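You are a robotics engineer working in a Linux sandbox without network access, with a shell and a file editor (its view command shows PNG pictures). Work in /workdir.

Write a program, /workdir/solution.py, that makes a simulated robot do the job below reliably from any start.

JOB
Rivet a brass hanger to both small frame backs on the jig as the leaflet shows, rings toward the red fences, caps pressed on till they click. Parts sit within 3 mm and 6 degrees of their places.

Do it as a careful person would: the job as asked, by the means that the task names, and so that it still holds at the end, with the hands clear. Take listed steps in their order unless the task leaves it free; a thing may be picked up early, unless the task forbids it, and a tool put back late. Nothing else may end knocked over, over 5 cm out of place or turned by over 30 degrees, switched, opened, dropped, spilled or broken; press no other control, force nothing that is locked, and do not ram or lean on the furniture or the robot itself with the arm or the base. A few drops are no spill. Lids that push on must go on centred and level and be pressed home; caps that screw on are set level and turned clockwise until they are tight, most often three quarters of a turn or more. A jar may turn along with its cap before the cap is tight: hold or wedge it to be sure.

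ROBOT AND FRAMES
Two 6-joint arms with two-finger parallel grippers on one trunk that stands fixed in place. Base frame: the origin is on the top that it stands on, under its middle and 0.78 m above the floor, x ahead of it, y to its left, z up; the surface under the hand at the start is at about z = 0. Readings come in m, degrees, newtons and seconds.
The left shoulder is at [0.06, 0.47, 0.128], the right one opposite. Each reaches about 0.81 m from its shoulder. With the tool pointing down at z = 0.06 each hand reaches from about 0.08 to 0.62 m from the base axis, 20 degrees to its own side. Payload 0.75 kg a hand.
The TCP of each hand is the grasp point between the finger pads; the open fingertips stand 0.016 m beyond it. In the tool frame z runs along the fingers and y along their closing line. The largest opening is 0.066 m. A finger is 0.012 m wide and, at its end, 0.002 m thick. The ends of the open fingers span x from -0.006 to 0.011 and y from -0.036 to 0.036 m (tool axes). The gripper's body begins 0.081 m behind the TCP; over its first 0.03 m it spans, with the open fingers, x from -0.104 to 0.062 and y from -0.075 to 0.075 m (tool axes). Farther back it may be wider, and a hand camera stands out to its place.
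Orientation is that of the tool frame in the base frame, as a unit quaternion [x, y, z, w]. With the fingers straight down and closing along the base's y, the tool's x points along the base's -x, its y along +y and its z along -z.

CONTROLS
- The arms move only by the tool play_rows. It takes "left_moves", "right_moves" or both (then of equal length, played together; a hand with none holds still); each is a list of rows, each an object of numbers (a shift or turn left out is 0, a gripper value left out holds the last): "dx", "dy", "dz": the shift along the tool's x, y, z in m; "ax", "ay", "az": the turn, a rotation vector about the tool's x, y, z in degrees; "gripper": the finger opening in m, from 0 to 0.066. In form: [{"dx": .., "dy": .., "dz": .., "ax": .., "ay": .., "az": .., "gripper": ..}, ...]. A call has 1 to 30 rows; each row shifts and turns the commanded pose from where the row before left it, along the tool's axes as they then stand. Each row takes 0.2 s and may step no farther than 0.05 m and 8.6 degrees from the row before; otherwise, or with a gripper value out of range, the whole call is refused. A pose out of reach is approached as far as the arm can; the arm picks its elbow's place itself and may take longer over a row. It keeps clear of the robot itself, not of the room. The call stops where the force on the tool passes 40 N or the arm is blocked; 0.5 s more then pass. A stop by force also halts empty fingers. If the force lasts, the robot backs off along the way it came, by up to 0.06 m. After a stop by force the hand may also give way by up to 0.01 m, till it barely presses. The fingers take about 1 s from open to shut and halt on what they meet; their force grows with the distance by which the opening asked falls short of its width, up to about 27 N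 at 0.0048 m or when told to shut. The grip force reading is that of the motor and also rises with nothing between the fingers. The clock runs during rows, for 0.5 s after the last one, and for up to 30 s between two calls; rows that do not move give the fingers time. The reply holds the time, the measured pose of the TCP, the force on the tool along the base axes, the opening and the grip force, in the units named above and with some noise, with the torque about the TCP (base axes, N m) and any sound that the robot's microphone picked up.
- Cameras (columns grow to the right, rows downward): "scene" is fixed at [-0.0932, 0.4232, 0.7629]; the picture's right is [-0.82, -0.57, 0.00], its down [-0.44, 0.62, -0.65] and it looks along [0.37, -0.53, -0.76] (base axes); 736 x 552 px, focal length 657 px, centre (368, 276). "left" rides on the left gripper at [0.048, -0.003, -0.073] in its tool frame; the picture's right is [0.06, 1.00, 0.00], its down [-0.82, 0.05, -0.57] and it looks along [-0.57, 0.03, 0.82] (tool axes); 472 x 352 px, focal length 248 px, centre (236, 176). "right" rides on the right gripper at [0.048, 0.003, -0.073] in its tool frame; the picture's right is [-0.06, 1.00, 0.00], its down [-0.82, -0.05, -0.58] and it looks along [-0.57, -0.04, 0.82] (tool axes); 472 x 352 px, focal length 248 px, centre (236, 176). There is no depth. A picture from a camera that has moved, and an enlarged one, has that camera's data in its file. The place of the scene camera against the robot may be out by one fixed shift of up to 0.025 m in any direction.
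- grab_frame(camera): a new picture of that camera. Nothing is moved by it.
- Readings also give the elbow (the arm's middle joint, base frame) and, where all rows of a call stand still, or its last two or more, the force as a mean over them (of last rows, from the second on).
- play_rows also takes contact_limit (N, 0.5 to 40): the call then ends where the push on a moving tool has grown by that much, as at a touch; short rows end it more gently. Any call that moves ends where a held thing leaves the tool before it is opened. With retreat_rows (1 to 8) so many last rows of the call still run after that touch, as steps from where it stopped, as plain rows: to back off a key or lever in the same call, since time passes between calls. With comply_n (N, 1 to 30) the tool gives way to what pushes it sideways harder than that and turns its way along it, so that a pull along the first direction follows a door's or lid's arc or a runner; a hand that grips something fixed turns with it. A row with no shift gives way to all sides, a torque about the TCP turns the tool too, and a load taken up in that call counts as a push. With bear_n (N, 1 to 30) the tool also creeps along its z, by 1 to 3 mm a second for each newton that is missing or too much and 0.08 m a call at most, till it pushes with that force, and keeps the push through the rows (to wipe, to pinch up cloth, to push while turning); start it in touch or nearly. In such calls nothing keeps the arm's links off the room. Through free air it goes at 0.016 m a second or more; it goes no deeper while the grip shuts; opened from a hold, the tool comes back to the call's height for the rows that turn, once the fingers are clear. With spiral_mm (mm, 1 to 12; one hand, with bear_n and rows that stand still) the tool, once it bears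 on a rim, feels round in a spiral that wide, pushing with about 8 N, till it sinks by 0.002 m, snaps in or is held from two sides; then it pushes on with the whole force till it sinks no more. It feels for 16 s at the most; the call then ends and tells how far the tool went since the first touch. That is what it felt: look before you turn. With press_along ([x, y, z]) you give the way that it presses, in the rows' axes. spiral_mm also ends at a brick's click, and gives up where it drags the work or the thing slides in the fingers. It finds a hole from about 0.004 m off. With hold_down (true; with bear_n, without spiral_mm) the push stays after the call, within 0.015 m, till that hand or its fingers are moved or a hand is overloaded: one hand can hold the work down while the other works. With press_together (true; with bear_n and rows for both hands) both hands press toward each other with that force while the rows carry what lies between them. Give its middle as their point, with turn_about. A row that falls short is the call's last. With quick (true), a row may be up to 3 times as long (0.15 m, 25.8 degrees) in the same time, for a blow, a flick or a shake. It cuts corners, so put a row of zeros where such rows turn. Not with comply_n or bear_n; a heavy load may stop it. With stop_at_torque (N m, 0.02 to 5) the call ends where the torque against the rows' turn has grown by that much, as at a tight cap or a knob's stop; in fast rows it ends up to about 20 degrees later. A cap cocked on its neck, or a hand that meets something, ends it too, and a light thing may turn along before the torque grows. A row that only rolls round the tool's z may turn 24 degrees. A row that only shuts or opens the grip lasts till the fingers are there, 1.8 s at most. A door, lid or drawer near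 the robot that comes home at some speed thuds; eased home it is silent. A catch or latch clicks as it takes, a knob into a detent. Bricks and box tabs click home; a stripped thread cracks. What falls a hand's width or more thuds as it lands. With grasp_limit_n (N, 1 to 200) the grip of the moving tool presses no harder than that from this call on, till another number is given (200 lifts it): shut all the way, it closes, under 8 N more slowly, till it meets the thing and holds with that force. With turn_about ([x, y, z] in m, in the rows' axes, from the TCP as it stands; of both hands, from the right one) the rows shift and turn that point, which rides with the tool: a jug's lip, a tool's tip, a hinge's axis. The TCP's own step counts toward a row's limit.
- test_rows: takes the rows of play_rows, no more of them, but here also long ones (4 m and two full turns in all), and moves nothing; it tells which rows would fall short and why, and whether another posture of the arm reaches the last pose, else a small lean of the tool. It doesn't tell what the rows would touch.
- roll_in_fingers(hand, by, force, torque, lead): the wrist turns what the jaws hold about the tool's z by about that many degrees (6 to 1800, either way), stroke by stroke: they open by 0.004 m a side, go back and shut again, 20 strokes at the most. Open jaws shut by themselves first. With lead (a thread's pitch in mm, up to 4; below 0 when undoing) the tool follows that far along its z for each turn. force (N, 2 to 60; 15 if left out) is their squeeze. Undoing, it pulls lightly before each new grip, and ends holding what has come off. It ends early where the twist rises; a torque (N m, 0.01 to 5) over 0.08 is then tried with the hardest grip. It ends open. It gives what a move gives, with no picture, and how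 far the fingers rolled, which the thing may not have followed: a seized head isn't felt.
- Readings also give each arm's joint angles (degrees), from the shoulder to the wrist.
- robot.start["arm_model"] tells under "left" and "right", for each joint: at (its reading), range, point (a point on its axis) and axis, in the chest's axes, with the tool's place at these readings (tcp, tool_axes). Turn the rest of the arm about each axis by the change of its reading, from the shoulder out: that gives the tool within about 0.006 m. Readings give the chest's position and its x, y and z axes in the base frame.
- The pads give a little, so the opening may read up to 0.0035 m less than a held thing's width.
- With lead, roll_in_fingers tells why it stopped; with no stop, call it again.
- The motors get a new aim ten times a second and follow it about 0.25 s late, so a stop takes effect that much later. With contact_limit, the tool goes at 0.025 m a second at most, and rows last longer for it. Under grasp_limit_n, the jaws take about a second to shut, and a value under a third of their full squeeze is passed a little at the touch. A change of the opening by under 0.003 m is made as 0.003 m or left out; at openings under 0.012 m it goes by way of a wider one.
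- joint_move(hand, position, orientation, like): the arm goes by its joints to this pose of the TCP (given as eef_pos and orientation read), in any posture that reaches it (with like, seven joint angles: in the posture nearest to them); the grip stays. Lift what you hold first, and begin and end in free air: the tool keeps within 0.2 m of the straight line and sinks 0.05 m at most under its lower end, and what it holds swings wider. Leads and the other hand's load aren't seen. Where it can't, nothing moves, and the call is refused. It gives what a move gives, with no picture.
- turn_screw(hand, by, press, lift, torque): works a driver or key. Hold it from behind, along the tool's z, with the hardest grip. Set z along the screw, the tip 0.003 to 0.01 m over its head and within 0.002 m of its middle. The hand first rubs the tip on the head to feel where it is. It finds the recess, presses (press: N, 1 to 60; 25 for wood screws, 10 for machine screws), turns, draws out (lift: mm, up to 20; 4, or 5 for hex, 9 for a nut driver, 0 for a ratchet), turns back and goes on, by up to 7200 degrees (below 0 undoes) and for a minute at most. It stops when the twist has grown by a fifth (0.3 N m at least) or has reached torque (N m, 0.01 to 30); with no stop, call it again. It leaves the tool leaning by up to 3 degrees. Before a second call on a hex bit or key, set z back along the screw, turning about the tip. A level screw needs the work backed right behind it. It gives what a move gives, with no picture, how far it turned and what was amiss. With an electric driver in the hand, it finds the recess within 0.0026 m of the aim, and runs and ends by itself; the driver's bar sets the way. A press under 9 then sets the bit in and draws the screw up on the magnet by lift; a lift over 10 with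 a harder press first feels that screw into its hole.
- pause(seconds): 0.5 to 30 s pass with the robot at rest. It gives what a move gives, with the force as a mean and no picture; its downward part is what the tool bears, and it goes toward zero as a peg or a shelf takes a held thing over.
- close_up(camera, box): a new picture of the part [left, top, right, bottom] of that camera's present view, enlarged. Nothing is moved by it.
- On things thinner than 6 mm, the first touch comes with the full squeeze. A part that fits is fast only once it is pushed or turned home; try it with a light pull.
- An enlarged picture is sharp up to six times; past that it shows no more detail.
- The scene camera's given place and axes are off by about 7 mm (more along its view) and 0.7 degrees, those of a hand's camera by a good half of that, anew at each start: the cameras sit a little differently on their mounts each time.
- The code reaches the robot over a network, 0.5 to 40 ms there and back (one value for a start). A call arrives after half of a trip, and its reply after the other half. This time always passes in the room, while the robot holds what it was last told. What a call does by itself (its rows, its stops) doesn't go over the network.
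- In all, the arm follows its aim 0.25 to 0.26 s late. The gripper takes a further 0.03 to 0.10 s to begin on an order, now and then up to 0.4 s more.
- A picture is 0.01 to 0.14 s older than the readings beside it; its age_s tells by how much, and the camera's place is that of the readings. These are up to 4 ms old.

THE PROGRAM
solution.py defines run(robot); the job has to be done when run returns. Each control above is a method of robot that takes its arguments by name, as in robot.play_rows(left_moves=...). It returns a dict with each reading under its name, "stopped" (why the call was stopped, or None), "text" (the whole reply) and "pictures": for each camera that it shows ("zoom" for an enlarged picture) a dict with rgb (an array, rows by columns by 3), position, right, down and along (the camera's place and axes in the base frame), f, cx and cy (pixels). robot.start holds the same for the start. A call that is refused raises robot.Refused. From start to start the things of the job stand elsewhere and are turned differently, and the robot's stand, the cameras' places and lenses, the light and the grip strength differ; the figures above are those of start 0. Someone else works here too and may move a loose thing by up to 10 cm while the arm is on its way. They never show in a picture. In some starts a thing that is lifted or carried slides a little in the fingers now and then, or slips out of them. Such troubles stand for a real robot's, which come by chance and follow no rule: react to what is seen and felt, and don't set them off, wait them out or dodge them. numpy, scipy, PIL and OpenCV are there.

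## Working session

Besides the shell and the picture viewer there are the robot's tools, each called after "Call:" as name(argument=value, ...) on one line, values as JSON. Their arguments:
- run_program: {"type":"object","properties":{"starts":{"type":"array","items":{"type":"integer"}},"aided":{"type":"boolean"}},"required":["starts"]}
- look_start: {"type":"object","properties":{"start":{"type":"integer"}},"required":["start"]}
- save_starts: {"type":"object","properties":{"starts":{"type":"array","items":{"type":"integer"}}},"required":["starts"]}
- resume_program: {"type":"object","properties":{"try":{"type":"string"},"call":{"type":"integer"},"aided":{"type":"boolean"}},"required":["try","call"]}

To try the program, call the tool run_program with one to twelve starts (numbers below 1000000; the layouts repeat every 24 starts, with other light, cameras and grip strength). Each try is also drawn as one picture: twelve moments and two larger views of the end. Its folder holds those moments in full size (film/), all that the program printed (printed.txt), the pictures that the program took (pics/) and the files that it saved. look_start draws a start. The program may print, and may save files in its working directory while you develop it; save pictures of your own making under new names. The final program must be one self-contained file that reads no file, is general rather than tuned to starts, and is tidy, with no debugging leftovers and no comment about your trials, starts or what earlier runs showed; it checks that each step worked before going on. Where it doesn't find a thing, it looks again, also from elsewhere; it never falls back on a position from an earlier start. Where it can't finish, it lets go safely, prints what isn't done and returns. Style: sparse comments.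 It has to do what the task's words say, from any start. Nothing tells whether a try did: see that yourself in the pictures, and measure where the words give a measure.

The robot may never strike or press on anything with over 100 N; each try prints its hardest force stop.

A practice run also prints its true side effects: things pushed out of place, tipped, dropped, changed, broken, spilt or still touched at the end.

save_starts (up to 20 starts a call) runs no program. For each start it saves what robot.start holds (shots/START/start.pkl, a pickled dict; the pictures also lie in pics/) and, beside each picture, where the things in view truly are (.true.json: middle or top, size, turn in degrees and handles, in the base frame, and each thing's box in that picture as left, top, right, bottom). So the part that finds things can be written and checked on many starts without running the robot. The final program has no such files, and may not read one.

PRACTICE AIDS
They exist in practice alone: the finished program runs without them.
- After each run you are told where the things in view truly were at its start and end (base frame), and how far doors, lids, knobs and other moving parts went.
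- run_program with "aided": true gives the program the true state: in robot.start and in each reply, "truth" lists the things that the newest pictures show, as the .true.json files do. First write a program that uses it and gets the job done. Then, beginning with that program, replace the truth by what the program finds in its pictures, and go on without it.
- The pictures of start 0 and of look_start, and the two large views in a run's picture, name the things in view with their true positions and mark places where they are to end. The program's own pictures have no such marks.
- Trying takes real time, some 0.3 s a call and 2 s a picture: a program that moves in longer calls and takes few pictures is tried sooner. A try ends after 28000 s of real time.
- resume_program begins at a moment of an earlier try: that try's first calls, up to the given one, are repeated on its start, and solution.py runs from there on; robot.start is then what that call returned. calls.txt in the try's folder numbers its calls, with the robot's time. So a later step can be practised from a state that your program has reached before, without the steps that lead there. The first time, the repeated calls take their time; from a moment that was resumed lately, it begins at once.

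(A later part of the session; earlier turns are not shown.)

View /workdir/runs/002_start1/pics/000_scene.png

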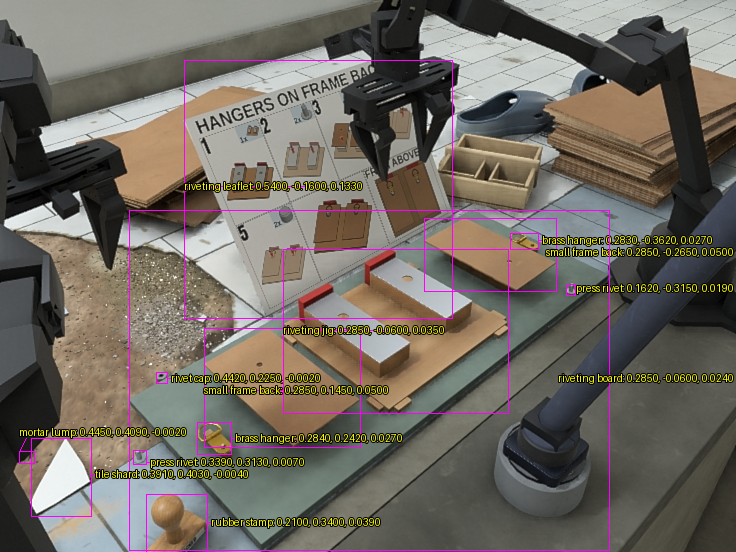

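```bash
cd /workdir; python3 -c "
import json,pickle,numpy as np
for s in range(12):
    t=json.load(open(f'shots/{s}/pics/000_scene.true.json'))
    st=pickle.load(open(f'shots/{s}/start.pkl','rb'))
    p=st['pictures']['scene']
    print('---',s,p['position'],p['along'],p['f'],st['left_eef_pos'],st['right_eef_pos'],st['pictures']['left']['f'],st['pictures']['right']['f'], st['arm_model']['left']['point'][0])
    for h in sorted(t['things'],key=lambda h:h['name']):
        print('  ',h['name'],h['centre'],h['size'],h['yaw'],h['tilt'],h['foot_top_z'],h.get('box'))
"
python3 -c "
from PIL import Image
ims=[Image.open(f'/workdir/shots/{s}/pics/000_scene.png') for s in range(12)]
for k in range(3):
    W=Image.new('RGB',(736*2,552*2))
    for i in range(4): W.paste(ims[k*4+i],((i%2)*736,(i//2)*552))
    W.save(f'/tmp/m{k}.png')
"
```

```text
--- 0 [-0.0932  0.4232  0.7629] [ 0.3716 -0.5296 -0.7625] 656.7 [0.3451, 0.2342, 0.2317] [0.3462, -0.0682, 0.23] 248.1 248.1 [0.06, 0.47, -0.048]
   brass hanger [0.284, 0.242, 0.027] [0.03, 0.051, 0.006] -90.0 0 [0.024, 0.03] [190, 419, 227, 450]
   brass hanger [0.283, -0.362, 0.027] [0.03, 0.051, 0.006] -90.0 0 [0.024, 0.03] [446, 155, 475, 172]
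   mortar crumb [0.437, 0.209, -0.004] [0.016, 0.017, 0.006] -90.0 0 [-0.007, -0.001] [141, 362, 151, 371]
   mortar lump [0.445, 0.409, -0.002] [0.028, 0.024, 0.011] -90.0 0 [-0.007, 0.004] None
   press rivet [0.117, 0.177, 0.005] [0.014, 0.014, 0.014] 89.0 110 [-0.005, 0.015] [345, 467, 359, 481]
   press rivet [0.184, -0.428, 0.005] [0.014, 0.014, 0.014] 1.0 110 [-0.005, 0.015] [524, 172, 533, 180]
   rivet cap [0.355, 0.085, 0.017] [0.014, 0.014, 0.01] -70.0 0 [0.012, 0.022] None
   rivet cap [0.384, -0.259, 0.017] [0.014, 0.014, 0.01] 86.0 0 [0.012, 0.022] None
   riveting board [0.285, -0.06, 0.024] [0.68, 0.28, 0.048] -90.0 0 [0.0, 0.048] [110, 130, 544, 535]
   riveting jig [0.285, -0.06, 0.035] [0.24, 0.21, 0.046] -90.0 0 [0.012, 0.058] [246, 196, 459, 376]
   riveting leaflet [0.54, -0.16, 0.133] [0.42, 0.193, 0.265] -90.0 0 [0.0, 0.265] [100, 0, 384, 287]
   rubber stamp [0.21, 0.34, 0.039] [0.062, 0.032, 0.078] -75.0 0 [0.0, 0.078] [172, 511, 223, 552]
   small frame back [0.285, 0.145, 0.05] [0.1, 0.18, 0.003] -90.0 0 [0.048, 0.051] [179, 308, 340, 435]
   small frame back [0.285, -0.265, 0.05] [0.1, 0.18, 0.003] 90.0 0 [0.048, 0.051] [366, 147, 496, 228]
   tile shard [0.391, 0.403, -0.004] [0.083, 0.081, 0.005] -90.0 0 [-0.007, -0.002] None
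   tile shard [0.512, 0.117, -0.004] [0.014, 0.015, 0.005] -90.0 0 [-0.007, -0.002] [154, 292, 163, 302]
--- 1 [-0.2159  0.4704  0.647 ] [ 0.5791 -0.5641 -0.5886] 677.4 [0.3469, 0.3212, 0.2742] [0.2824, -0.0602, 0.2806] 248.1 248.1 [0.06, 0.47, -0.048]
   brass hanger [0.284, 0.242, 0.027] [0.03, 0.051, 0.006] -90.0 0 [0.024, 0.03] [197, 422, 231, 454]
   brass hanger [0.283, -0.362, 0.027] [0.03, 0.051, 0.006] -90.0 0 [0.024, 0.03] [510, 233, 538, 249]
   ink pad [0.24, 0.49, 0.008] [0.11, 0.144, 0.016] -90.0 0 [0.0, 0.016] None
   mortar crumb [0.437, 0.202, -0.004] [0.016, 0.017, 0.006] -101.0 0 [-0.007, -0.001] None
   mortar lump [0.445, 0.409, -0.002] [0.028, 0.024, 0.011] -90.0 0 [-0.007, 0.004] [19, 451, 34, 463]
   mortar lump [0.397, 0.474, 0.004] [0.058, 0.037, 0.021] -90.0 0 [-0.007, 0.014] None
   press rivet [0.339, 0.313, 0.007] [0.014, 0.014, 0.014] -129.0 0 [0.0, 0.015] [133, 450, 146, 464]
   press rivet [0.162, -0.315, 0.019] [0.014, 0.014, 0.014] 125.0 0 [0.012, 0.027] [566, 284, 575, 295]
   rivet cap [0.442, 0.225, -0.002] [0.014, 0.014, 0.01] 89.0 180 [-0.007, 0.003] [156, 372, 167, 383]
   riveting board [0.285, -0.06, 0.024] [0.68, 0.28, 0.048] -90.0 0 [0.0, 0.048] [129, 210, 609, 550]
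   riveting jig [0.285, -0.06, 0.035] [0.24, 0.21, 0.046] -90.0 0 [0.012, 0.058] [283, 249, 508, 413]
   riveting leaflet [0.54, -0.16, 0.133] [0.42, 0.193, 0.265] -90.0 0 [0.0, 0.265] [184, 60, 452, 318]
   rubber stamp [0.21, 0.34, 0.039] [0.062, 0.032, 0.078] -75.0 0 [0.0, 0.078] [146, 494, 207, 552]
   small frame back [0.285, 0.145, 0.05] [0.1, 0.18, 0.003] -90.0 0 [0.048, 0.051] [204, 328, 360, 447]
   small frame back [0.285, -0.265, 0.05] [0.1, 0.18, 0.003] 90.0 0 [0.048, 0.051] [424, 218, 556, 291]
   tile shard [0.391, 0.403, -0.004] [0.083, 0.081, 0.005] -90.0 0 [-0.007, -0.002] [31, 438, 91, 516]
--- 2 [-0.1719 -0.6186  0.5688] [ 0.5117  0.6725 -0.5346] 728.7 [0.3212, 0.1461, 0.2317] [0.2801, -0.0708, 0.2797] 248.1 248.1 [0.06, 0.47, -0.048]
   brass hanger [0.284, 0.242, 0.027] [0.03, 0.051, 0.006] -90.0 0 [0.024, 0.03] [256, 227, 287, 242]
   brass hanger [0.283, -0.362, 0.027] [0.03, 0.051, 0.006] -90.0 0 [0.024, 0.03] [575, 461, 619, 496]
   mortar crumb [0.437, 0.209, -0.004] [0.016, 0.017, 0.006] -90.0 0 [-0.007, -0.001] None
   mortar lump [0.445, 0.409, -0.002] [0.028, 0.024, 0.011] -90.0 0 [-0.007, 0.004] [296, 180, 308, 190]
   mortar lump [0.397, 0.474, 0.004] [0.058, 0.037, 0.021] -90.0 0 [-0.007, 0.014] [250, 171, 269, 187]
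   press rivet [0.309, 0.083, 0.019] [0.014, 0.014, 0.014] 169.0 0 [0.012, 0.027] [341, 273, 351, 284]
   press rivet [0.173, -0.232, 0.019] [0.014, 0.014, 0.014] -21.0 0 [0.012, 0.027] [413, 449, 427, 465]
   rivet cap [0.4, 0.096, 0.017] [0.014, 0.014, 0.01] 156.0 0 [0.012, 0.022] [387, 250, 396, 260]
   riveting board [0.285, -0.06, 0.024] [0.68, 0.28, 0.048] -90.0 0 [0.0, 0.048] [178, 208, 710, 552]
   riveting jig [0.285, -0.06, 0.035] [0.24, 0.21, 0.046] -90.0 0 [0.012, 0.058] [276, 251, 495, 428]
   riveting leaflet [0.54, -0.16, 0.133] [0.42, 0.193, 0.265] -90.0 0 [0.0, 0.265] [435, 70, 736, 429]
   rubber stamp [0.21, 0.34, 0.039] [0.062, 0.032, 0.078] -75.0 0 [0.0, 0.078] [179, 194, 219, 247]
   small frame back [0.285, 0.145, 0.05] [0.1, 0.18, 0.003] -90.0 0 [0.048, 0.051] [233, 215, 378, 283]
   small frame back [0.285, -0.265, 0.05] [0.1, 0.18, 0.003] 90.0 0 [0.048, 0.051] [427, 364, 618, 475]
   tile shard [0.512, 0.117, -0.004] [0.014, 0.015, 0.005] -90.0 0 [-0.007, -0.002] [433, 236, 444, 242]
   tile shard [0.391, 0.403, -0.004] [0.083, 0.081, 0.005] -90.0 0 [-0.007, -0.002] [247, 192, 310, 210]
--- 3 [-0.111   0.4547  0.7344] [ 0.4041 -0.5661 -0.7184] 639.2 [0.3419, 0.2403, 0.2662] [0.2764, -0.0811, 0.2814] 248.1 248.1 [0.06, 0.47, -0.048]
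   brass hanger [0.284, 0.242, 0.027] [0.03, 0.051, 0.006] -90.0 0 [0.024, 0.03] [188, 428, 225, 458]
   brass hanger [0.284, -0.362, 0.027] [0.03, 0.051, 0.006] -90.0 0 [0.024, 0.03] [439, 181, 467, 196]
   mortar crumb [0.437, 0.209, -0.004] [0.016, 0.017, 0.006] -90.0 0 [-0.007, -0.001] [141, 375, 151, 383]
   mortar lump [0.397, 0.474, 0.004] [0.058, 0.037, 0.021] -90.0 0 [-0.007, 0.014] None
   press rivet [0.176, 0.218, 0.019] [0.014, 0.014, 0.014] 78.0 0 [0.012, 0.027] [283, 473, 295, 486]
   press rivet [0.208, -0.418, 0.007] [0.014, 0.014, 0.014] -84.0 0 [0.0, 0.015] [501, 192, 509, 202]
   rivet cap [0.454, 0.124, 0.0] [0.014, 0.014, 0.01] 76.0 87 [-0.01, 0.009] [177, 326, 189, 337]
   rivet cap [0.403, -0.273, 0.017] [0.014, 0.014, 0.01] 106.0 0 [0.012, 0.022] [365, 190, 373, 199]
   riveting board [0.285, -0.06, 0.024] [0.68, 0.28, 0.048] -90.0 0 [0.0, 0.048] [123, 158, 534, 543]
   riveting jig [0.285, -0.06, 0.035] [0.24, 0.21, 0.046] -90.0 0 [0.012, 0.058] [245, 217, 453, 387]
   riveting leaflet [0.54, -0.16, 0.133] [0.42, 0.193, 0.265] -90.0 0 [0.0, 0.265] [107, 8, 380, 303]
   rubber stamp [0.21, 0.34, 0.039] [0.062, 0.032, 0.078] -75.0 0 [0.0, 0.078] [168, 516, 220, 552]
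   small frame back [0.285, 0.145, 0.05] [0.1, 0.18, 0.003] -90.0 0 [0.048, 0.051] [178, 321, 338, 442]
   small frame back [0.285, -0.265, 0.05] [0.1, 0.18, 0.003] 90.0 0 [0.048, 0.051] [363, 173, 488, 246]
   tile shard [0.391, 0.403, -0.004] [0.083, 0.081, 0.005] -90.0 0 [-0.007, -0.002] None
   tile shard [0.512, 0.118, -0.004] [0.014, 0.015, 0.005] -90.0 0 [-0.007, -0.002] [155, 308, 164, 318]
--- 4 [-0.341   0.375   0.6974] [ 0.6389 -0.4145 -0.6481] 711.6 [0.3215, 0.144, 0.2314] [0.3368, -0.1053, 0.2309] 248.1 248.1 [0.06, 0.47, -0.048]
   brass hanger [0.284, 0.242, 0.027] [0.03, 0.051, 0.006] -90.0 0 [0.024, 0.03] [183, 348, 211, 378]
   brass hanger [0.283, -0.362, 0.027] [0.03, 0.051, 0.006] -90.0 0 [0.024, 0.03] [532, 199, 559, 218]
   mortar crumb [0.437, 0.209, -0.004] [0.016, 0.017, 0.006] -90.0 0 [-0.007, -0.001] None
   mortar lump [0.445, 0.409, -0.002] [0.028, 0.024, 0.011] -90.0 0 [-0.007, 0.004] [27, 348, 49, 363]
   press rivet [0.149, 0.245, 0.019] [0.014, 0.014, 0.014] -111.0 0 [0.012, 0.027] [237, 435, 250, 448]
   press rivet [0.273, -0.461, 0.007] [0.014, 0.014, 0.014] -125.0 0 [0.0, 0.015] [587, 198, 595, 207]
   rivet cap [0.416, -0.029, 0.017] [0.014, 0.014, 0.01] -6.0 0 [0.012, 0.022] None
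   rivet cap [0.412, -0.253, 0.017] [0.014, 0.014, 0.01] -10.0 0 [0.012, 0.022] [439, 193, 448, 203]
   riveting board [0.285, -0.06, 0.024] [0.68, 0.28, 0.048] -90.0 0 [0.0, 0.048] [135, 171, 626, 465]
   riveting jig [0.285, -0.06, 0.035] [0.24, 0.21, 0.046] -90.0 0 [0.012, 0.058] [286, 204, 503, 361]
   riveting leaflet [0.54, -0.16, 0.133] [0.42, 0.193, 0.265] -90.0 0 [0.0, 0.265] [224, 5, 484, 258]
   rubber stamp [0.21, 0.34, 0.039] [0.062, 0.032, 0.078] -75.0 0 [0.0, 0.078] [117, 404, 176, 473]
   small frame back [0.285, 0.145, 0.05] [0.1, 0.18, 0.003] -90.0 0 [0.048, 0.051] [201, 268, 332, 379]
   small frame back [0.285, -0.265, 0.05] [0.1, 0.18, 0.003] 90.0 0 [0.048, 0.051] [440, 179, 567, 259]
   tile shard [0.512, 0.117, -0.004] [0.014, 0.015, 0.005] -90.0 0 [-0.007, -0.002] [213, 249, 222, 258]
   tile shard [0.391, 0.403, -0.004] [0.083, 0.081, 0.005] -90.0 0 [-0.007, -0.002] [27, 347, 89, 414]
--- 5 [-0.054  -0.4536  0.8387] [ 0.3261  0.4905 -0.8081] 659.1 [0.3421, 0.2399, 0.2315] [0.2847, -0.0485, 0.2618] 248.1 248.1 [0.06, 0.47, -0.048]
   brass hanger [0.284, 0.242, 0.027] [0.03, 0.051, 0.006] -90.0 0 [0.024, 0.03] [288, 180, 317, 198]
   brass hanger [0.283, -0.362, 0.027] [0.03, 0.051, 0.006] -90.0 0 [0.024, 0.03] [533, 478, 570, 510]
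   mortar crumb [0.437, 0.209, -0.004] [0.016, 0.017, 0.006] -90.0 0 [-0.007, -0.001] None
   mortar lump [0.445, 0.409, -0.002] [0.028, 0.024, 0.011] -90.0 0 [-0.007, 0.004] [328, 106, 339, 118]
   press rivet [0.2, 0.205, 0.019] [0.014, 0.014, 0.014] -170.0 0 [0.012, 0.027] [265, 223, 274, 233]
   press rivet [0.135, -0.163, 0.007] [0.014, 0.014, 0.014] 107.0 0 [0.0, 0.015] [354, 430, 365, 440]
   rivet cap [0.395, 0.147, 0.017] [0.014, 0.014, 0.01] 37.0 0 [0.012, 0.022] [387, 197, 394, 206]
   rivet cap [0.395, -0.305, 0.017] [0.014, 0.014, 0.01] -115.0 0 [0.012, 0.022] [578, 408, 589, 421]
   riveting board [0.285, -0.06, 0.024] [0.68, 0.28, 0.048] -90.0 0 [0.0, 0.048] [218, 151, 651, 552]
   riveting jig [0.285, -0.06, 0.035] [0.24, 0.21, 0.046] -90.0 0 [0.012, 0.058] [304, 235, 517, 424]
   riveting leaflet [0.54, -0.16, 0.133] [0.42, 0.193, 0.265] -90.0 0 [0.0, 0.265] [472, 65, 736, 438]
   rubber stamp [0.21, 0.34, 0.039] [0.062, 0.032, 0.078] -75.0 0 [0.0, 0.078] [219, 146, 256, 194]
   small frame back [0.285, 0.145, 0.05] [0.1, 0.18, 0.003] -90.0 0 [0.048, 0.051] [267, 175, 399, 263]
   small frame back [0.285, -0.265, 0.05] [0.1, 0.18, 0.003] 90.0 0 [0.048, 0.051] [447, 364, 584, 472]
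   tile shard [0.391, 0.403, -0.004] [0.083, 0.081, 0.005] -90.0 0 [-0.007, -0.002] [282, 119, 341, 145]
   tile shard [0.512, 0.117, -0.004] [0.014, 0.015, 0.005] -90.0 0 [-0.007, -0.002] None
--- 6 [-0.114   0.3829  0.7852] [ 0.3614 -0.4256 -0.8296] 752.9 [0.3586, 0.2121, 0.2316] [0.2879, -0.0305, 0.2706] 248.1 248.1 [0.06, 0.47, -0.048]
   brass hanger [0.284, 0.242, 0.027] [0.03, 0.051, 0.006] -90.0 0 [0.024, 0.03] [149, 348, 189, 384]
   brass hanger [0.283, -0.362, 0.027] [0.03, 0.051, 0.006] -90.0 0 [0.024, 0.03] [474, 62, 507, 84]
   mortar crumb [0.437, 0.209, -0.004] [0.016, 0.017, 0.006] -90.0 0 [-0.007, -0.001] [103, 281, 115, 290]
   mortar lump [0.397, 0.474, 0.004] [0.058, 0.037, 0.021] -90.0 0 [-0.007, 0.014] None
   mortar lump [0.538, 0.439, 0.011] [0.085, 0.074, 0.036] -90.0 0 [-0.007, 0.029] None
   press rivet [0.283, 0.3, 0.005] [0.014, 0.014, 0.014] 92.0 110 [-0.005, 0.015] [128, 404, 144, 419]
   rivet cap [0.39, 0.143, 0.017] [0.014, 0.014, 0.01] 68.0 0 [0.012, 0.022] None
   rivet cap [0.401, -0.299, 0.017] [0.014, 0.014, 0.01] 128.0 0 [0.012, 0.022] [393, 60, 403, 70]
   riveting board [0.285, -0.06, 0.024] [0.68, 0.28, 0.048] -90.0 0 [0.0, 0.048] [65, 27, 586, 481]
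   riveting jig [0.285, -0.06, 0.035] [0.24, 0.21, 0.046] -90.0 0 [0.012, 0.058] [225, 104, 475, 314]
   riveting leaflet [0.54, -0.16, 0.133] [0.42, 0.193, 0.265] -90.0 0 [0.0, 0.265] [77, 0, 405, 200]
   rubber stamp [0.21, 0.34, 0.039] [0.062, 0.032, 0.078] -75.0 0 [0.0, 0.078] [119, 448, 178, 517]
   small frame back [0.285, 0.145, 0.05] [0.1, 0.18, 0.003] -90.0 0 [0.048, 0.051] [142, 226, 321, 374]
   small frame back [0.285, -0.265, 0.05] [0.1, 0.18, 0.003] 90.0 0 [0.048, 0.051] [375, 49, 528, 150]
   tile shard [0.391, 0.403, -0.004] [0.083, 0.081, 0.005] -90.0 0 [-0.007, -0.002] None
   tile shard [0.512, 0.117, -0.004] [0.014, 0.015, 0.005] -90.0 0 [-0.007, -0.002] [124, 202, 134, 214]
--- 7 [ 0.1005 -0.3354  0.9472] [ 0.2154  0.3216 -0.922 ] 694.3 [0.3255, 0.1366, 0.263] [0.3288, -0.1266, 0.231] 248.1 248.1 [0.06, 0.47, -0.048]
   brass hanger [0.334, 0.242, 0.027] [0.03, 0.051, 0.006] -90.0 0 [0.024, 0.03] [270, 128, 301, 150]
   brass hanger [0.333, -0.362, 0.027] [0.03, 0.051, 0.006] -90.0 0 [0.024, 0.03] [510, 455, 546, 486]
   mortar crumb [0.487, 0.209, -0.004] [0.016, 0.017, 0.006] -90.0 0 [-0.007, -0.001] [373, 117, 382, 125]
   press rivet [0.197, 0.021, 0.019] [0.014, 0.014, 0.014] 74.0 0 [0.012, 0.027] [278, 292, 288, 302]
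   press rivet [0.201, -0.099, 0.019] [0.014, 0.014, 0.014] -51.0 0 [0.012, 0.027] [325, 358, 336, 368]
   rivet cap [0.484, 0.087, 0.005] [0.014, 0.014, 0.01] -95.0 0 [0.0, 0.01] None
   rivet cap [0.405, -0.208, 0.017] [0.014, 0.014, 0.01] 82.0 0 [0.012, 0.022] [491, 342, 502, 352]
   riveting board [0.335, -0.06, 0.024] [0.68, 0.28, 0.048] -90.0 0 [0.0, 0.048] [197, 90, 626, 528]
   riveting jig [0.335, -0.06, 0.035] [0.24, 0.21, 0.046] -90.0 0 [0.012, 0.058] [289, 200, 504, 400]
   riveting leaflet [0.59, -0.16, 0.133] [0.42, 0.193, 0.265] -90.0 0 [0.0, 0.265] [466, 23, 736, 411]
   rubber stamp [0.26, 0.34, 0.039] [0.062, 0.032, 0.078] -75.0 0 [0.0, 0.078] [195, 93, 235, 142]
   small frame back [0.335, 0.145, 0.05] [0.1, 0.18, 0.003] -90.0 0 [0.048, 0.051] [248, 125, 386, 231]
   small frame back [0.335, -0.265, 0.05] [0.1, 0.18, 0.003] 90.0 0 [0.048, 0.051] [407, 337, 564, 459]
   split rivet [0.468, -0.485, 0.012] [0.008, 0.008, 0.01] -136.0 131 [0.005, 0.019] [663, 492, 670, 500]
   tile shard [0.562, 0.117, -0.004] [0.014, 0.015, 0.005] -90.0 0 [-0.007, -0.002] [443, 135, 454, 143]
   tile shard [0.441, 0.403, -0.004] [0.083, 0.081, 0.005] -90.0 0 [-0.007, -0.002] [261, 49, 318, 78]
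--- 8 [-0.0315  0.4146  0.831 ] [ 0.2886 -0.465  -0.8369] 663.0 [0.3319, 0.2539, 0.2323] [0.2795, -0.0721, 0.2614] 248.1 248.1 [0.06, 0.47, -0.048]
   brass hanger [0.284, 0.242, 0.027] [0.03, 0.051, 0.006] -90.0 0 [0.024, 0.03] [214, 399, 251, 428]
   brass hanger [0.284, -0.362, 0.027] [0.03, 0.051, 0.006] -90.0 0 [0.024, 0.03] [442, 117, 471, 134]
   ink pad [0.24, 0.49, 0.008] [0.11, 0.144, 0.016] -90.0 0 [0.0, 0.016] [106, 546, 129, 552]
   mortar crumb [0.437, 0.209, -0.004] [0.016, 0.017, 0.006] -90.0 0 [-0.007, -0.001] [160, 343, 170, 353]
   mortar lump [0.445, 0.409, -0.002] [0.028, 0.024, 0.011] -90.0 0 [-0.007, 0.004] [42, 454, 64, 476]
   mortar lump [0.397, 0.474, 0.004] [0.058, 0.037, 0.021] -90.0 0 [-0.007, 0.014] [17, 512, 54, 550]
   press rivet [0.149, 0.204, 0.019] [0.014, 0.014, 0.014] 95.0 0 [0.012, 0.027] [332, 442, 343, 453]
   press rivet [0.151, -0.068, 0.019] [0.014, 0.014, 0.014] 25.0 0 [0.012, 0.027] [436, 284, 446, 295]
   rivet cap [0.434, 0.151, 0.005] [0.014, 0.014, 0.01] 130.0 0 [0.0, 0.01] [187, 309, 198, 320]
   riveting board [0.285, -0.06, 0.024] [0.68, 0.28, 0.048] -90.0 0 [0.0, 0.048] [143, 93, 540, 504]
   riveting jig [0.285, -0.06, 0.035] [0.24, 0.21, 0.046] -90.0 0 [0.012, 0.058] [255, 168, 460, 348]
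   riveting leaflet [0.54, -0.16, 0.133] [0.42, 0.193, 0.265] -90.0 0 [0.0, 0.265] [99, 0, 377, 263]
   rubber stamp [0.21, 0.34, 0.039] [0.062, 0.032, 0.078] -75.0 0 [0.0, 0.078] [212, 487, 254, 546]
   small frame back [0.285, 0.145, 0.05] [0.1, 0.18, 0.003] -90.0 0 [0.048, 0.051] [198, 288, 353, 412]
   small frame back [0.285, -0.265, 0.05] [0.1, 0.18, 0.003] 90.0 0 [0.048, 0.051] [365, 112, 494, 196]
   tile shard [0.391, 0.403, -0.004] [0.083, 0.081, 0.005] -90.0 0 [-0.007, -0.002] None
--- 9 [-0.1971  0.4433  0.6572] [ 0.5604 -0.5547 -0.615 ] 758.3 [0.2934, 0.1967, 0.2921] [0.3495, -0.0471, 0.2299] 248.1 248.1 [0.06, 0.47, -0.048]
   brass hanger [0.334, 0.242, 0.027] [0.03, 0.051, 0.006] -90.0 0 [0.024, 0.03] [109, 431, 148, 467]
   brass hanger [0.333, -0.362, 0.027] [0.03, 0.051, 0.006] -90.0 0 [0.024, 0.03] [475, 208, 507, 226]
   ink pad [0.29, 0.49, 0.008] [0.11, 0.144, 0.016] -90.0 0 [0.0, 0.016] None
   mortar crumb [0.487, 0.209, -0.004] [0.016, 0.017, 0.006] -90.0 0 [-0.007, -0.001] None
   press rivet [0.372, 0.306, 0.005] [0.014, 0.014, 0.014] 63.0 110 [-0.005, 0.015] [52, 467, 69, 483]
   press rivet [0.283, -0.432, 0.007] [0.014, 0.014, 0.014] 12.0 0 [0.0, 0.015] [540, 218, 550, 229]
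   rivet cap [0.456, 0.198, 0.017] [0.014, 0.014, 0.01] -79.0 0 [0.012, 0.022] [101, 367, 115, 381]
   rivet cap [0.467, -0.282, 0.017] [0.014, 0.014, 0.01] -5.0 0 [0.012, 0.022] [383, 204, 393, 213]
   riveting board [0.335, -0.06, 0.024] [0.68, 0.28, 0.048] -90.0 0 [0.0, 0.048] [35, 181, 585, 552]
   riveting jig [0.335, -0.06, 0.035] [0.24, 0.21, 0.046] -90.0 0 [0.012, 0.058] [214, 229, 468, 416]
   riveting leaflet [0.59, -0.16, 0.133] [0.42, 0.193, 0.265] -90.0 0 [0.0, 0.265] [119, 12, 414, 309]
   rubber stamp [0.26, 0.34, 0.039] [0.062, 0.032, 0.078] -75.0 0 [0.0, 0.078] [48, 515, 118, 552]
   small frame back [0.335, 0.145, 0.05] [0.1, 0.18, 0.003] -90.0 0 [0.048, 0.051] [119, 322, 294, 458]
   small frame back [0.335, -0.265, 0.05] [0.1, 0.18, 0.003] 90.0 0 [0.048, 0.051] [377, 192, 524, 275]
   tile shard [0.562, 0.117, -0.004] [0.014, 0.015, 0.005] -90.0 0 [-0.007, -0.002] [119, 306, 130, 318]
   tile shard [0.441, 0.403, -0.004] [0.083, 0.081, 0.005] -90.0 0 [-0.007, -0.002] None
--- 10 [-0.2768  0.465   0.5115] [ 0.6929 -0.5768 -0.4327] 758.3 [0.2783, 0.219, 0.3183] [0.3488, -0.0538, 0.2297] 248.1 248.1 [0.06, 0.47, -0.048]
   brass hanger [0.284, 0.242, 0.027] [0.03, 0.051, 0.006] -90.0 0 [0.024, 0.03] [136, 441, 175, 475]
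   brass hanger [0.283, -0.362, 0.027] [0.03, 0.051, 0.006] -90.0 0 [0.024, 0.03] [531, 270, 564, 285]
   ink pad [0.24, 0.49, 0.008] [0.11, 0.144, 0.016] -90.0 0 [0.0, 0.016] None
   mortar crumb [0.437, 0.209, -0.004] [0.016, 0.017, 0.006] -90.0 0 [-0.007, -0.001] None
   mortar lump [0.397, 0.474, 0.004] [0.058, 0.037, 0.021] -90.0 0 [-0.007, 0.014] None
   press rivet [0.343, 0.24, 0.019] [0.014, 0.014, 0.014] -6.0 0 [0.012, 0.027] [126, 427, 140, 443]
   press rivet [0.146, -0.091, 0.019] [0.014, 0.014, 0.014] 131.0 0 [0.012, 0.027] [489, 390, 502, 405]
   rivet cap [0.382, 0.206, 0.017] [0.014, 0.014, 0.01] 50.0 0 [0.012, 0.022] [140, 399, 154, 413]
   riveting board [0.285, -0.06, 0.024] [0.68, 0.28, 0.048] -90.0 0 [0.0, 0.048] [65, 250, 618, 552]
   riveting jig [0.285, -0.06, 0.035] [0.24, 0.21, 0.046] -90.0 0 [0.012, 0.058] [257, 276, 523, 443]
   riveting leaflet [0.54, -0.16, 0.133] [0.42, 0.193, 0.265] -90.0 0 [0.0, 0.265] [160, 74, 468, 346]
   rubber stamp [0.21, 0.34, 0.039] [0.062, 0.032, 0.078] -75.0 0 [0.0, 0.078] [59, 501, 131, 552]
   small frame back [0.285, 0.145, 0.05] [0.1, 0.18, 0.003] -90.0 0 [0.048, 0.051] [155, 347, 334, 465]
   small frame back [0.285, -0.265, 0.05] [0.1, 0.18, 0.003] 90.0 0 [0.048, 0.051] [430, 251, 583, 320]
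   tile shard [0.512, 0.117, -0.004] [0.014, 0.015, 0.005] -90.0 0 [-0.007, -0.002] [161, 341, 173, 352]
   tile shard [0.391, 0.403, -0.004] [0.083, 0.081, 0.005] -90.0 0 [-0.007, -0.002] None
--- 11 [-0.4557  0.5766  1.0101] [ 0.5203 -0.4792 -0.7069] 758.3 [0.2734, 0.2248, 0.3315] [0.2887, -0.0125, 0.2295] 248.1 248.1 [0.06, 0.47, -0.048]
   brass hanger [0.284, 0.242, 0.027] [0.03, 0.051, 0.006] -90.0 0 [0.024, 0.03] [195, 336, 219, 358]
   brass hanger [0.284, -0.362, 0.027] [0.03, 0.051, 0.006] -90.0 0 [0.024, 0.03] [446, 182, 467, 198]
   ink pad [0.24, 0.49, 0.008] [0.11, 0.144, 0.016] -90.0 0 [0.0, 0.016] [29, 418, 107, 518]
   mortar crumb [0.437, 0.209, -0.004] [0.016, 0.017, 0.006] -90.0 0 [-0.007, -0.001] None
   press rivet [0.154, 0.317, 0.005] [0.014, 0.014, 0.014] 0.0 110 [-0.007, 0.016] [212, 424, 222, 434]
   press rivet [0.186, -0.269, 0.019] [0.014, 0.014, 0.014] 96.0 0 [0.012, 0.027] [457, 234, 464, 243]
   rivet cap [0.44, 0.263, -0.002] [0.014, 0.014, 0.01] 116.0 180 [-0.007, 0.003] None
   rivet cap [0.351, -0.204, 0.017] [0.014, 0.014, 0.01] -102.0 0 [0.012, 0.022] [373, 208, 381, 216]
   riveting board [0.285, -0.06, 0.024] [0.68, 0.28, 0.048] -90.0 0 [0.0, 0.048] [144, 157, 510, 421]
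   riveting jig [0.285, -0.06, 0.035] [0.24, 0.21, 0.046] -90.0 0 [0.012, 0.058] [258, 198, 431, 331]
   riveting leaflet [0.54, -0.16, 0.133] [0.42, 0.193, 0.265] -90.0 0 [0.0, 0.265] [189, 23, 404, 253]
   rubber stamp [0.21, 0.34, 0.039] [0.062, 0.032, 0.078] -75.0 0 [0.0, 0.078] [162, 384, 203, 435]
   small frame back [0.285, 0.145, 0.05] [0.1, 0.18, 0.003] -90.0 0 [0.048, 0.051] [198, 265, 310, 354]
   small frame back [0.285, -0.265, 0.05] [0.1, 0.18, 0.003] 90.0 0 [0.048, 0.051] [373, 170, 475, 237]
   tile shard [0.512, 0.118, -0.004] [0.014, 0.015, 0.005] -90.0 0 [-0.007, -0.002] [192, 249, 200, 257]
   tile shard [0.391, 0.403, -0.004] [0.083, 0.081, 0.005] -90.0 0 [-0.007, -0.002] [111, 371, 122, 381]
```

View /tmp/m0.png

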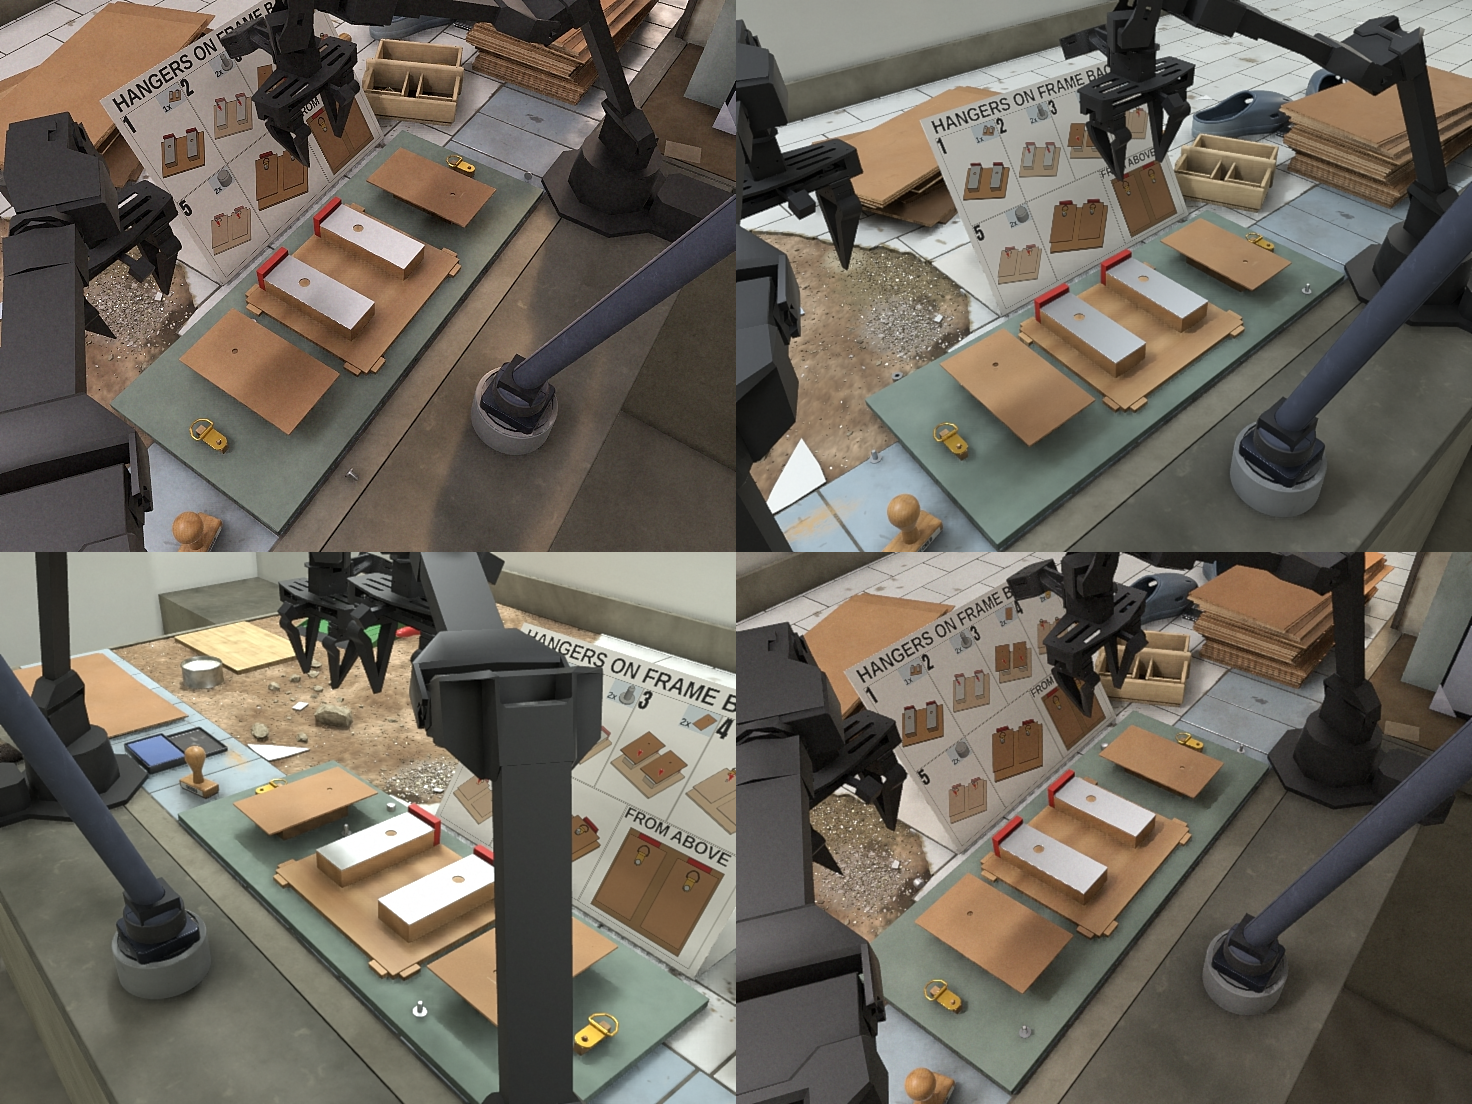

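Call:
save_starts(starts=[12,13,14,15,16,17,18,19,20,21,22,23])

```text
shots/12: start.pkl, pics/000_scene.true.json, pics/000_right.true.json, pics/000_left.true.json
shots/13: start.pkl, pics/000_scene.true.json, pics/000_right.true.json, pics/000_left.true.json
shots/14: start.pkl, pics/000_scene.true.json, pics/000_right.true.json, pics/000_left.true.json
shots/15: start.pkl, pics/000_scene.true.json, pics/000_right.true.json, pics/000_left.true.json
shots/16: start.pkl, pics/000_scene.true.json, pics/000_right.true.json, pics/000_left.true.json
shots/17: start.pkl, pics/000_scene.true.json, pics/000_right.true.json, pics/000_left.true.json
shots/18: start.pkl, pics/000_scene.true.json, pics/000_right.true.json, pics/000_left.true.json
shots/19: start.pkl, pics/000_scene.true.json, pics/000_right.true.json, pics/000_left.true.json
shots/20: start.pkl, pics/000_scene.true.json, pics/000_right.true.json, pics/000_left.true.json
shots/21: start.pkl, pics/000_scene.true.json, pics/000_right.true.json, pics/000_left.true.json
shots/22: start.pkl, pics/000_scene.true.json, pics/000_right.true.json, pics/000_left.true.json
shots/23: start.pkl, pics/000_scene.true.json, pics/000_right.true.json, pics/000_left.true.json
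```

```bash
cd /workdir; cat > solution.py <<'EOF'
import numpy as np
from PIL import Image
def run(robot):
    r = robot.play_rows(right_moves=[dict(dx=0.02,dy=-0.035,dz=-0.01)]*6+[{}]*2, left_moves=[dict(dy=0.015,dz=-0.01)]*6+[{}]*2)
    print(r['text'])
    print({k:v for k,v in r.items() if k not in('text','pictures')})
    print(r['pictures'].keys())
    r=robot.grab_frame(camera='scene')
    print(r['text'])
    for b in ([180,50,460,320],[180,100,330,220],[290,60,440,180],[210,190,360,310],[310,140,460,260],[280,230,520,420],[180,400,260,470],[120,430,160,480],[140,360,180,395]):
        r=robot.close_up(camera='scene',box=b)
        print(r['text'])
        print({a:(b if a!='rgb' else b.shape) for a,b in r['pictures']['zoom'].items()})
EOF
```

```text
(no output)
```

Call:
run_program(starts=[1], aided=true)

```text
start 1: the program ran to its end; ended at 2 s after 11 calls; force stops 0; side effects: none; picture: runs/004_start1/film.png
truly, at the start (base frame, m): press rivet middle [0.339, 0.313, 0.007], turned -129.0 degrees; small frame back middle [0.285, 0.145, 0.05], turned -90.0 degrees; brass hanger middle [0.284, 0.242, 0.027], turned -90.0 degrees; press rivet middle [0.162, -0.315, 0.019], turned 125.0 degrees; small frame back middle [0.285, -0.265, 0.05], turned 90.0 degrees; brass hanger middle [0.283, -0.362, 0.027], turned -90.0 degrees; rivet cap middle [0.442, 0.225, -0.002], turned 89.0 degrees; riveting jig middle [0.285, -0.06, 0.035], turned -90.0 degrees; riveting board middle [0.285, -0.06, 0.024], turned -90.0 degrees; rubber stamp middle [0.21, 0.34, 0.039], turned -75.0 degrees; tile shard middle [0.391, 0.403, -0.004], turned -90.0 degrees; mortar lump middle [0.445, 0.409, -0.002], turned -90.0 degrees; mortar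 lump middle [0.397, 0.474, 0.004], turned -90.0 degrees; mortar crumb middle [0.437, 0.202, -0.004], turned -101.0 degrees; riveting leaflet middle [0.54, -0.16, 0.133], turned -90.0 degrees; ink pad middle [0.24, 0.49, 0.008], turned -90.0 degrees
truly, at the end (base frame, m): press rivet middle [0.339, 0.313, 0.007], turned -129.0 degrees; small frame back middle [0.285, 0.145, 0.05], turned -90.0 degrees; brass hanger middle [0.284, 0.242, 0.027], turned -90.0 degrees; press rivet middle [0.162, -0.315, 0.019], turned 125.0 degrees; small frame back middle [0.285, -0.265, 0.05], turned 90.0 degrees; brass hanger middle [0.283, -0.362, 0.027], turned -90.0 degrees; rivet cap middle [0.442, 0.225, -0.002], turned 89.0 degrees; rivet cap middle [0.37, -0.331, 0.017], turned -117.0 degrees; tile shard middle [0.391, 0.403, -0.004], turned -90.0 degrees; mortar lump middle [0.397, 0.474, 0.004], turned -90.0 degrees; rubber stamp middle [0.21, 0.34, 0.039], turned -75.0 degrees; mortar lump middle [0.445, 0.409, -0.002], turned -90.0 degrees; ink pad middle [0.24, 0.49, 0.008], turned -90.0 degrees; mortar lump middle [0.538, 0.439, 0.011], turned -90.0 degrees; riveting jig middle [0.285, -0.06, 0.035], turned -90.0 degrees; mortar crumb middle [0.437, 0.202, -0.004], turned -101.0 degrees
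0, 'age_s': 0.124, 'rgb': (552, 736, 3)}
4.60 times; it has an f, cx and cy of its own
{'position': array([-0.2159,  0.4704,  0.647 ]), 'right': array([-0.6978, -0.7163,  0.    ]), 'down': array([-0.4216,  0.4107, -0.8084]), 'along': array([ 0.5791, -0.5641, -0.5886]), 'f': 3116.1, 'cx': 887.8, 'cy': 809.6, 'age_s': 0.111, 'rgb': (552, 736, 3)}
4.60 times; it has an f, cx and cy of its own
{'position': array([-0.2159,  0.4704,  0.647 ]), 'right': array([-0.6978, -0.7163,  0.    ]), 'down': array([-0.4216,  0.4107, -0.8084]), 'along': array([ 0.5791, -0.5641, -0.5886]), 'f': 3116.1, 'cx': 381.8, 'cy': 993.6, 'age_s': 0.098, 'rgb': (552, 736, 3)}
4.60 times; it has an f, cx and cy of its own
{'position': array([-0.2159,  0.4704,  0.647 ]), 'right': array([-0.6978, -0.7163,  0.    ]), 'down': array([-0.4216,  0.4107, -0.8084]), 'along': array([ 0.5791, -0.5641, -0.5886]), 'f': 3116.1, 'cx': 749.8, 'cy': 395.6, 'age_s': 0.095, 'rgb': (552, 736, 3)}
4.60 times; it has an f, cx and cy of its own
{'position': array([-0.2159,  0.4704,  0.647 ]), 'right': array([-0.6978, -0.7163,  0.    ]), 'down': array([-0.4216,  0.4107, -0.8084]), 'along': array([ 0.5791, -0.5641, -0.5886]), 'f': 3116.1, 'cx': 289.8, 'cy': 625.6, 'age_s': 0.115, 'rgb': (552, 736, 3)}
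2.91 times; it has an f, cx and cy of its own
{'position': array([-0.2159,  0.4704,  0.647 ]), 'right': array([-0.6978, -0.7163,  0.    ]), 'down': array([-0.4216,  0.4107, -0.8084]), 'along': array([ 0.5791, -0.5641, -0.5886]), 'f': 1968.1, 'cx': 275.0, 'cy': 133.6, 'age_s': 0.111, 'rgb': (552, 736, 3)}
7.89 times; it has an f, cx and cy of its own
{'position': array([-0.2159,  0.4704,  0.647 ]), 'right': array([-0.6978, -0.7163,  0.    ]), 'down': array([-0.4216,  0.4107, -0.8084]), 'along': array([ 0.5791, -0.5641, -0.5886]), 'f': 5341.9, 'cx': 1535.1, 'cy': -977.8, 'age_s': 0.098, 'rgb': (552, 736, 3)}
11.04 times; it has an f, cx and cy of its own
{'position': array([-0.2159,  0.4704,  0.647 ]), 'right': array([-0.6978, -0.7163,  0.    ]), 'down': array([-0.4216,  0.4107, -0.8084]), 'along': array([ 0.5791, -0.5641, -0.5886]), 'f': 7478.7, 'cx': 2885.1, 'cy': -1700.2, 'age_s': 0.118, 'rgb': (552, 736, 3)}
15.77 times; it has an f, cx and cy of its own
{'position': array([-0.2159,  0.4704,  0.647 ]), 'right': array([-0.6978, -0.7163,  0.    ]), 'down': array([-0.4216,  0.4107, -0.8084]), 'along': array([ 0.5791, -0.5641, -0.5886]), 'f': 10683.8, 'cx': 3648.5, 'cy': -1324.8, 'age_s': 0.115, 'rgb': (552, 736, 3)}
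```

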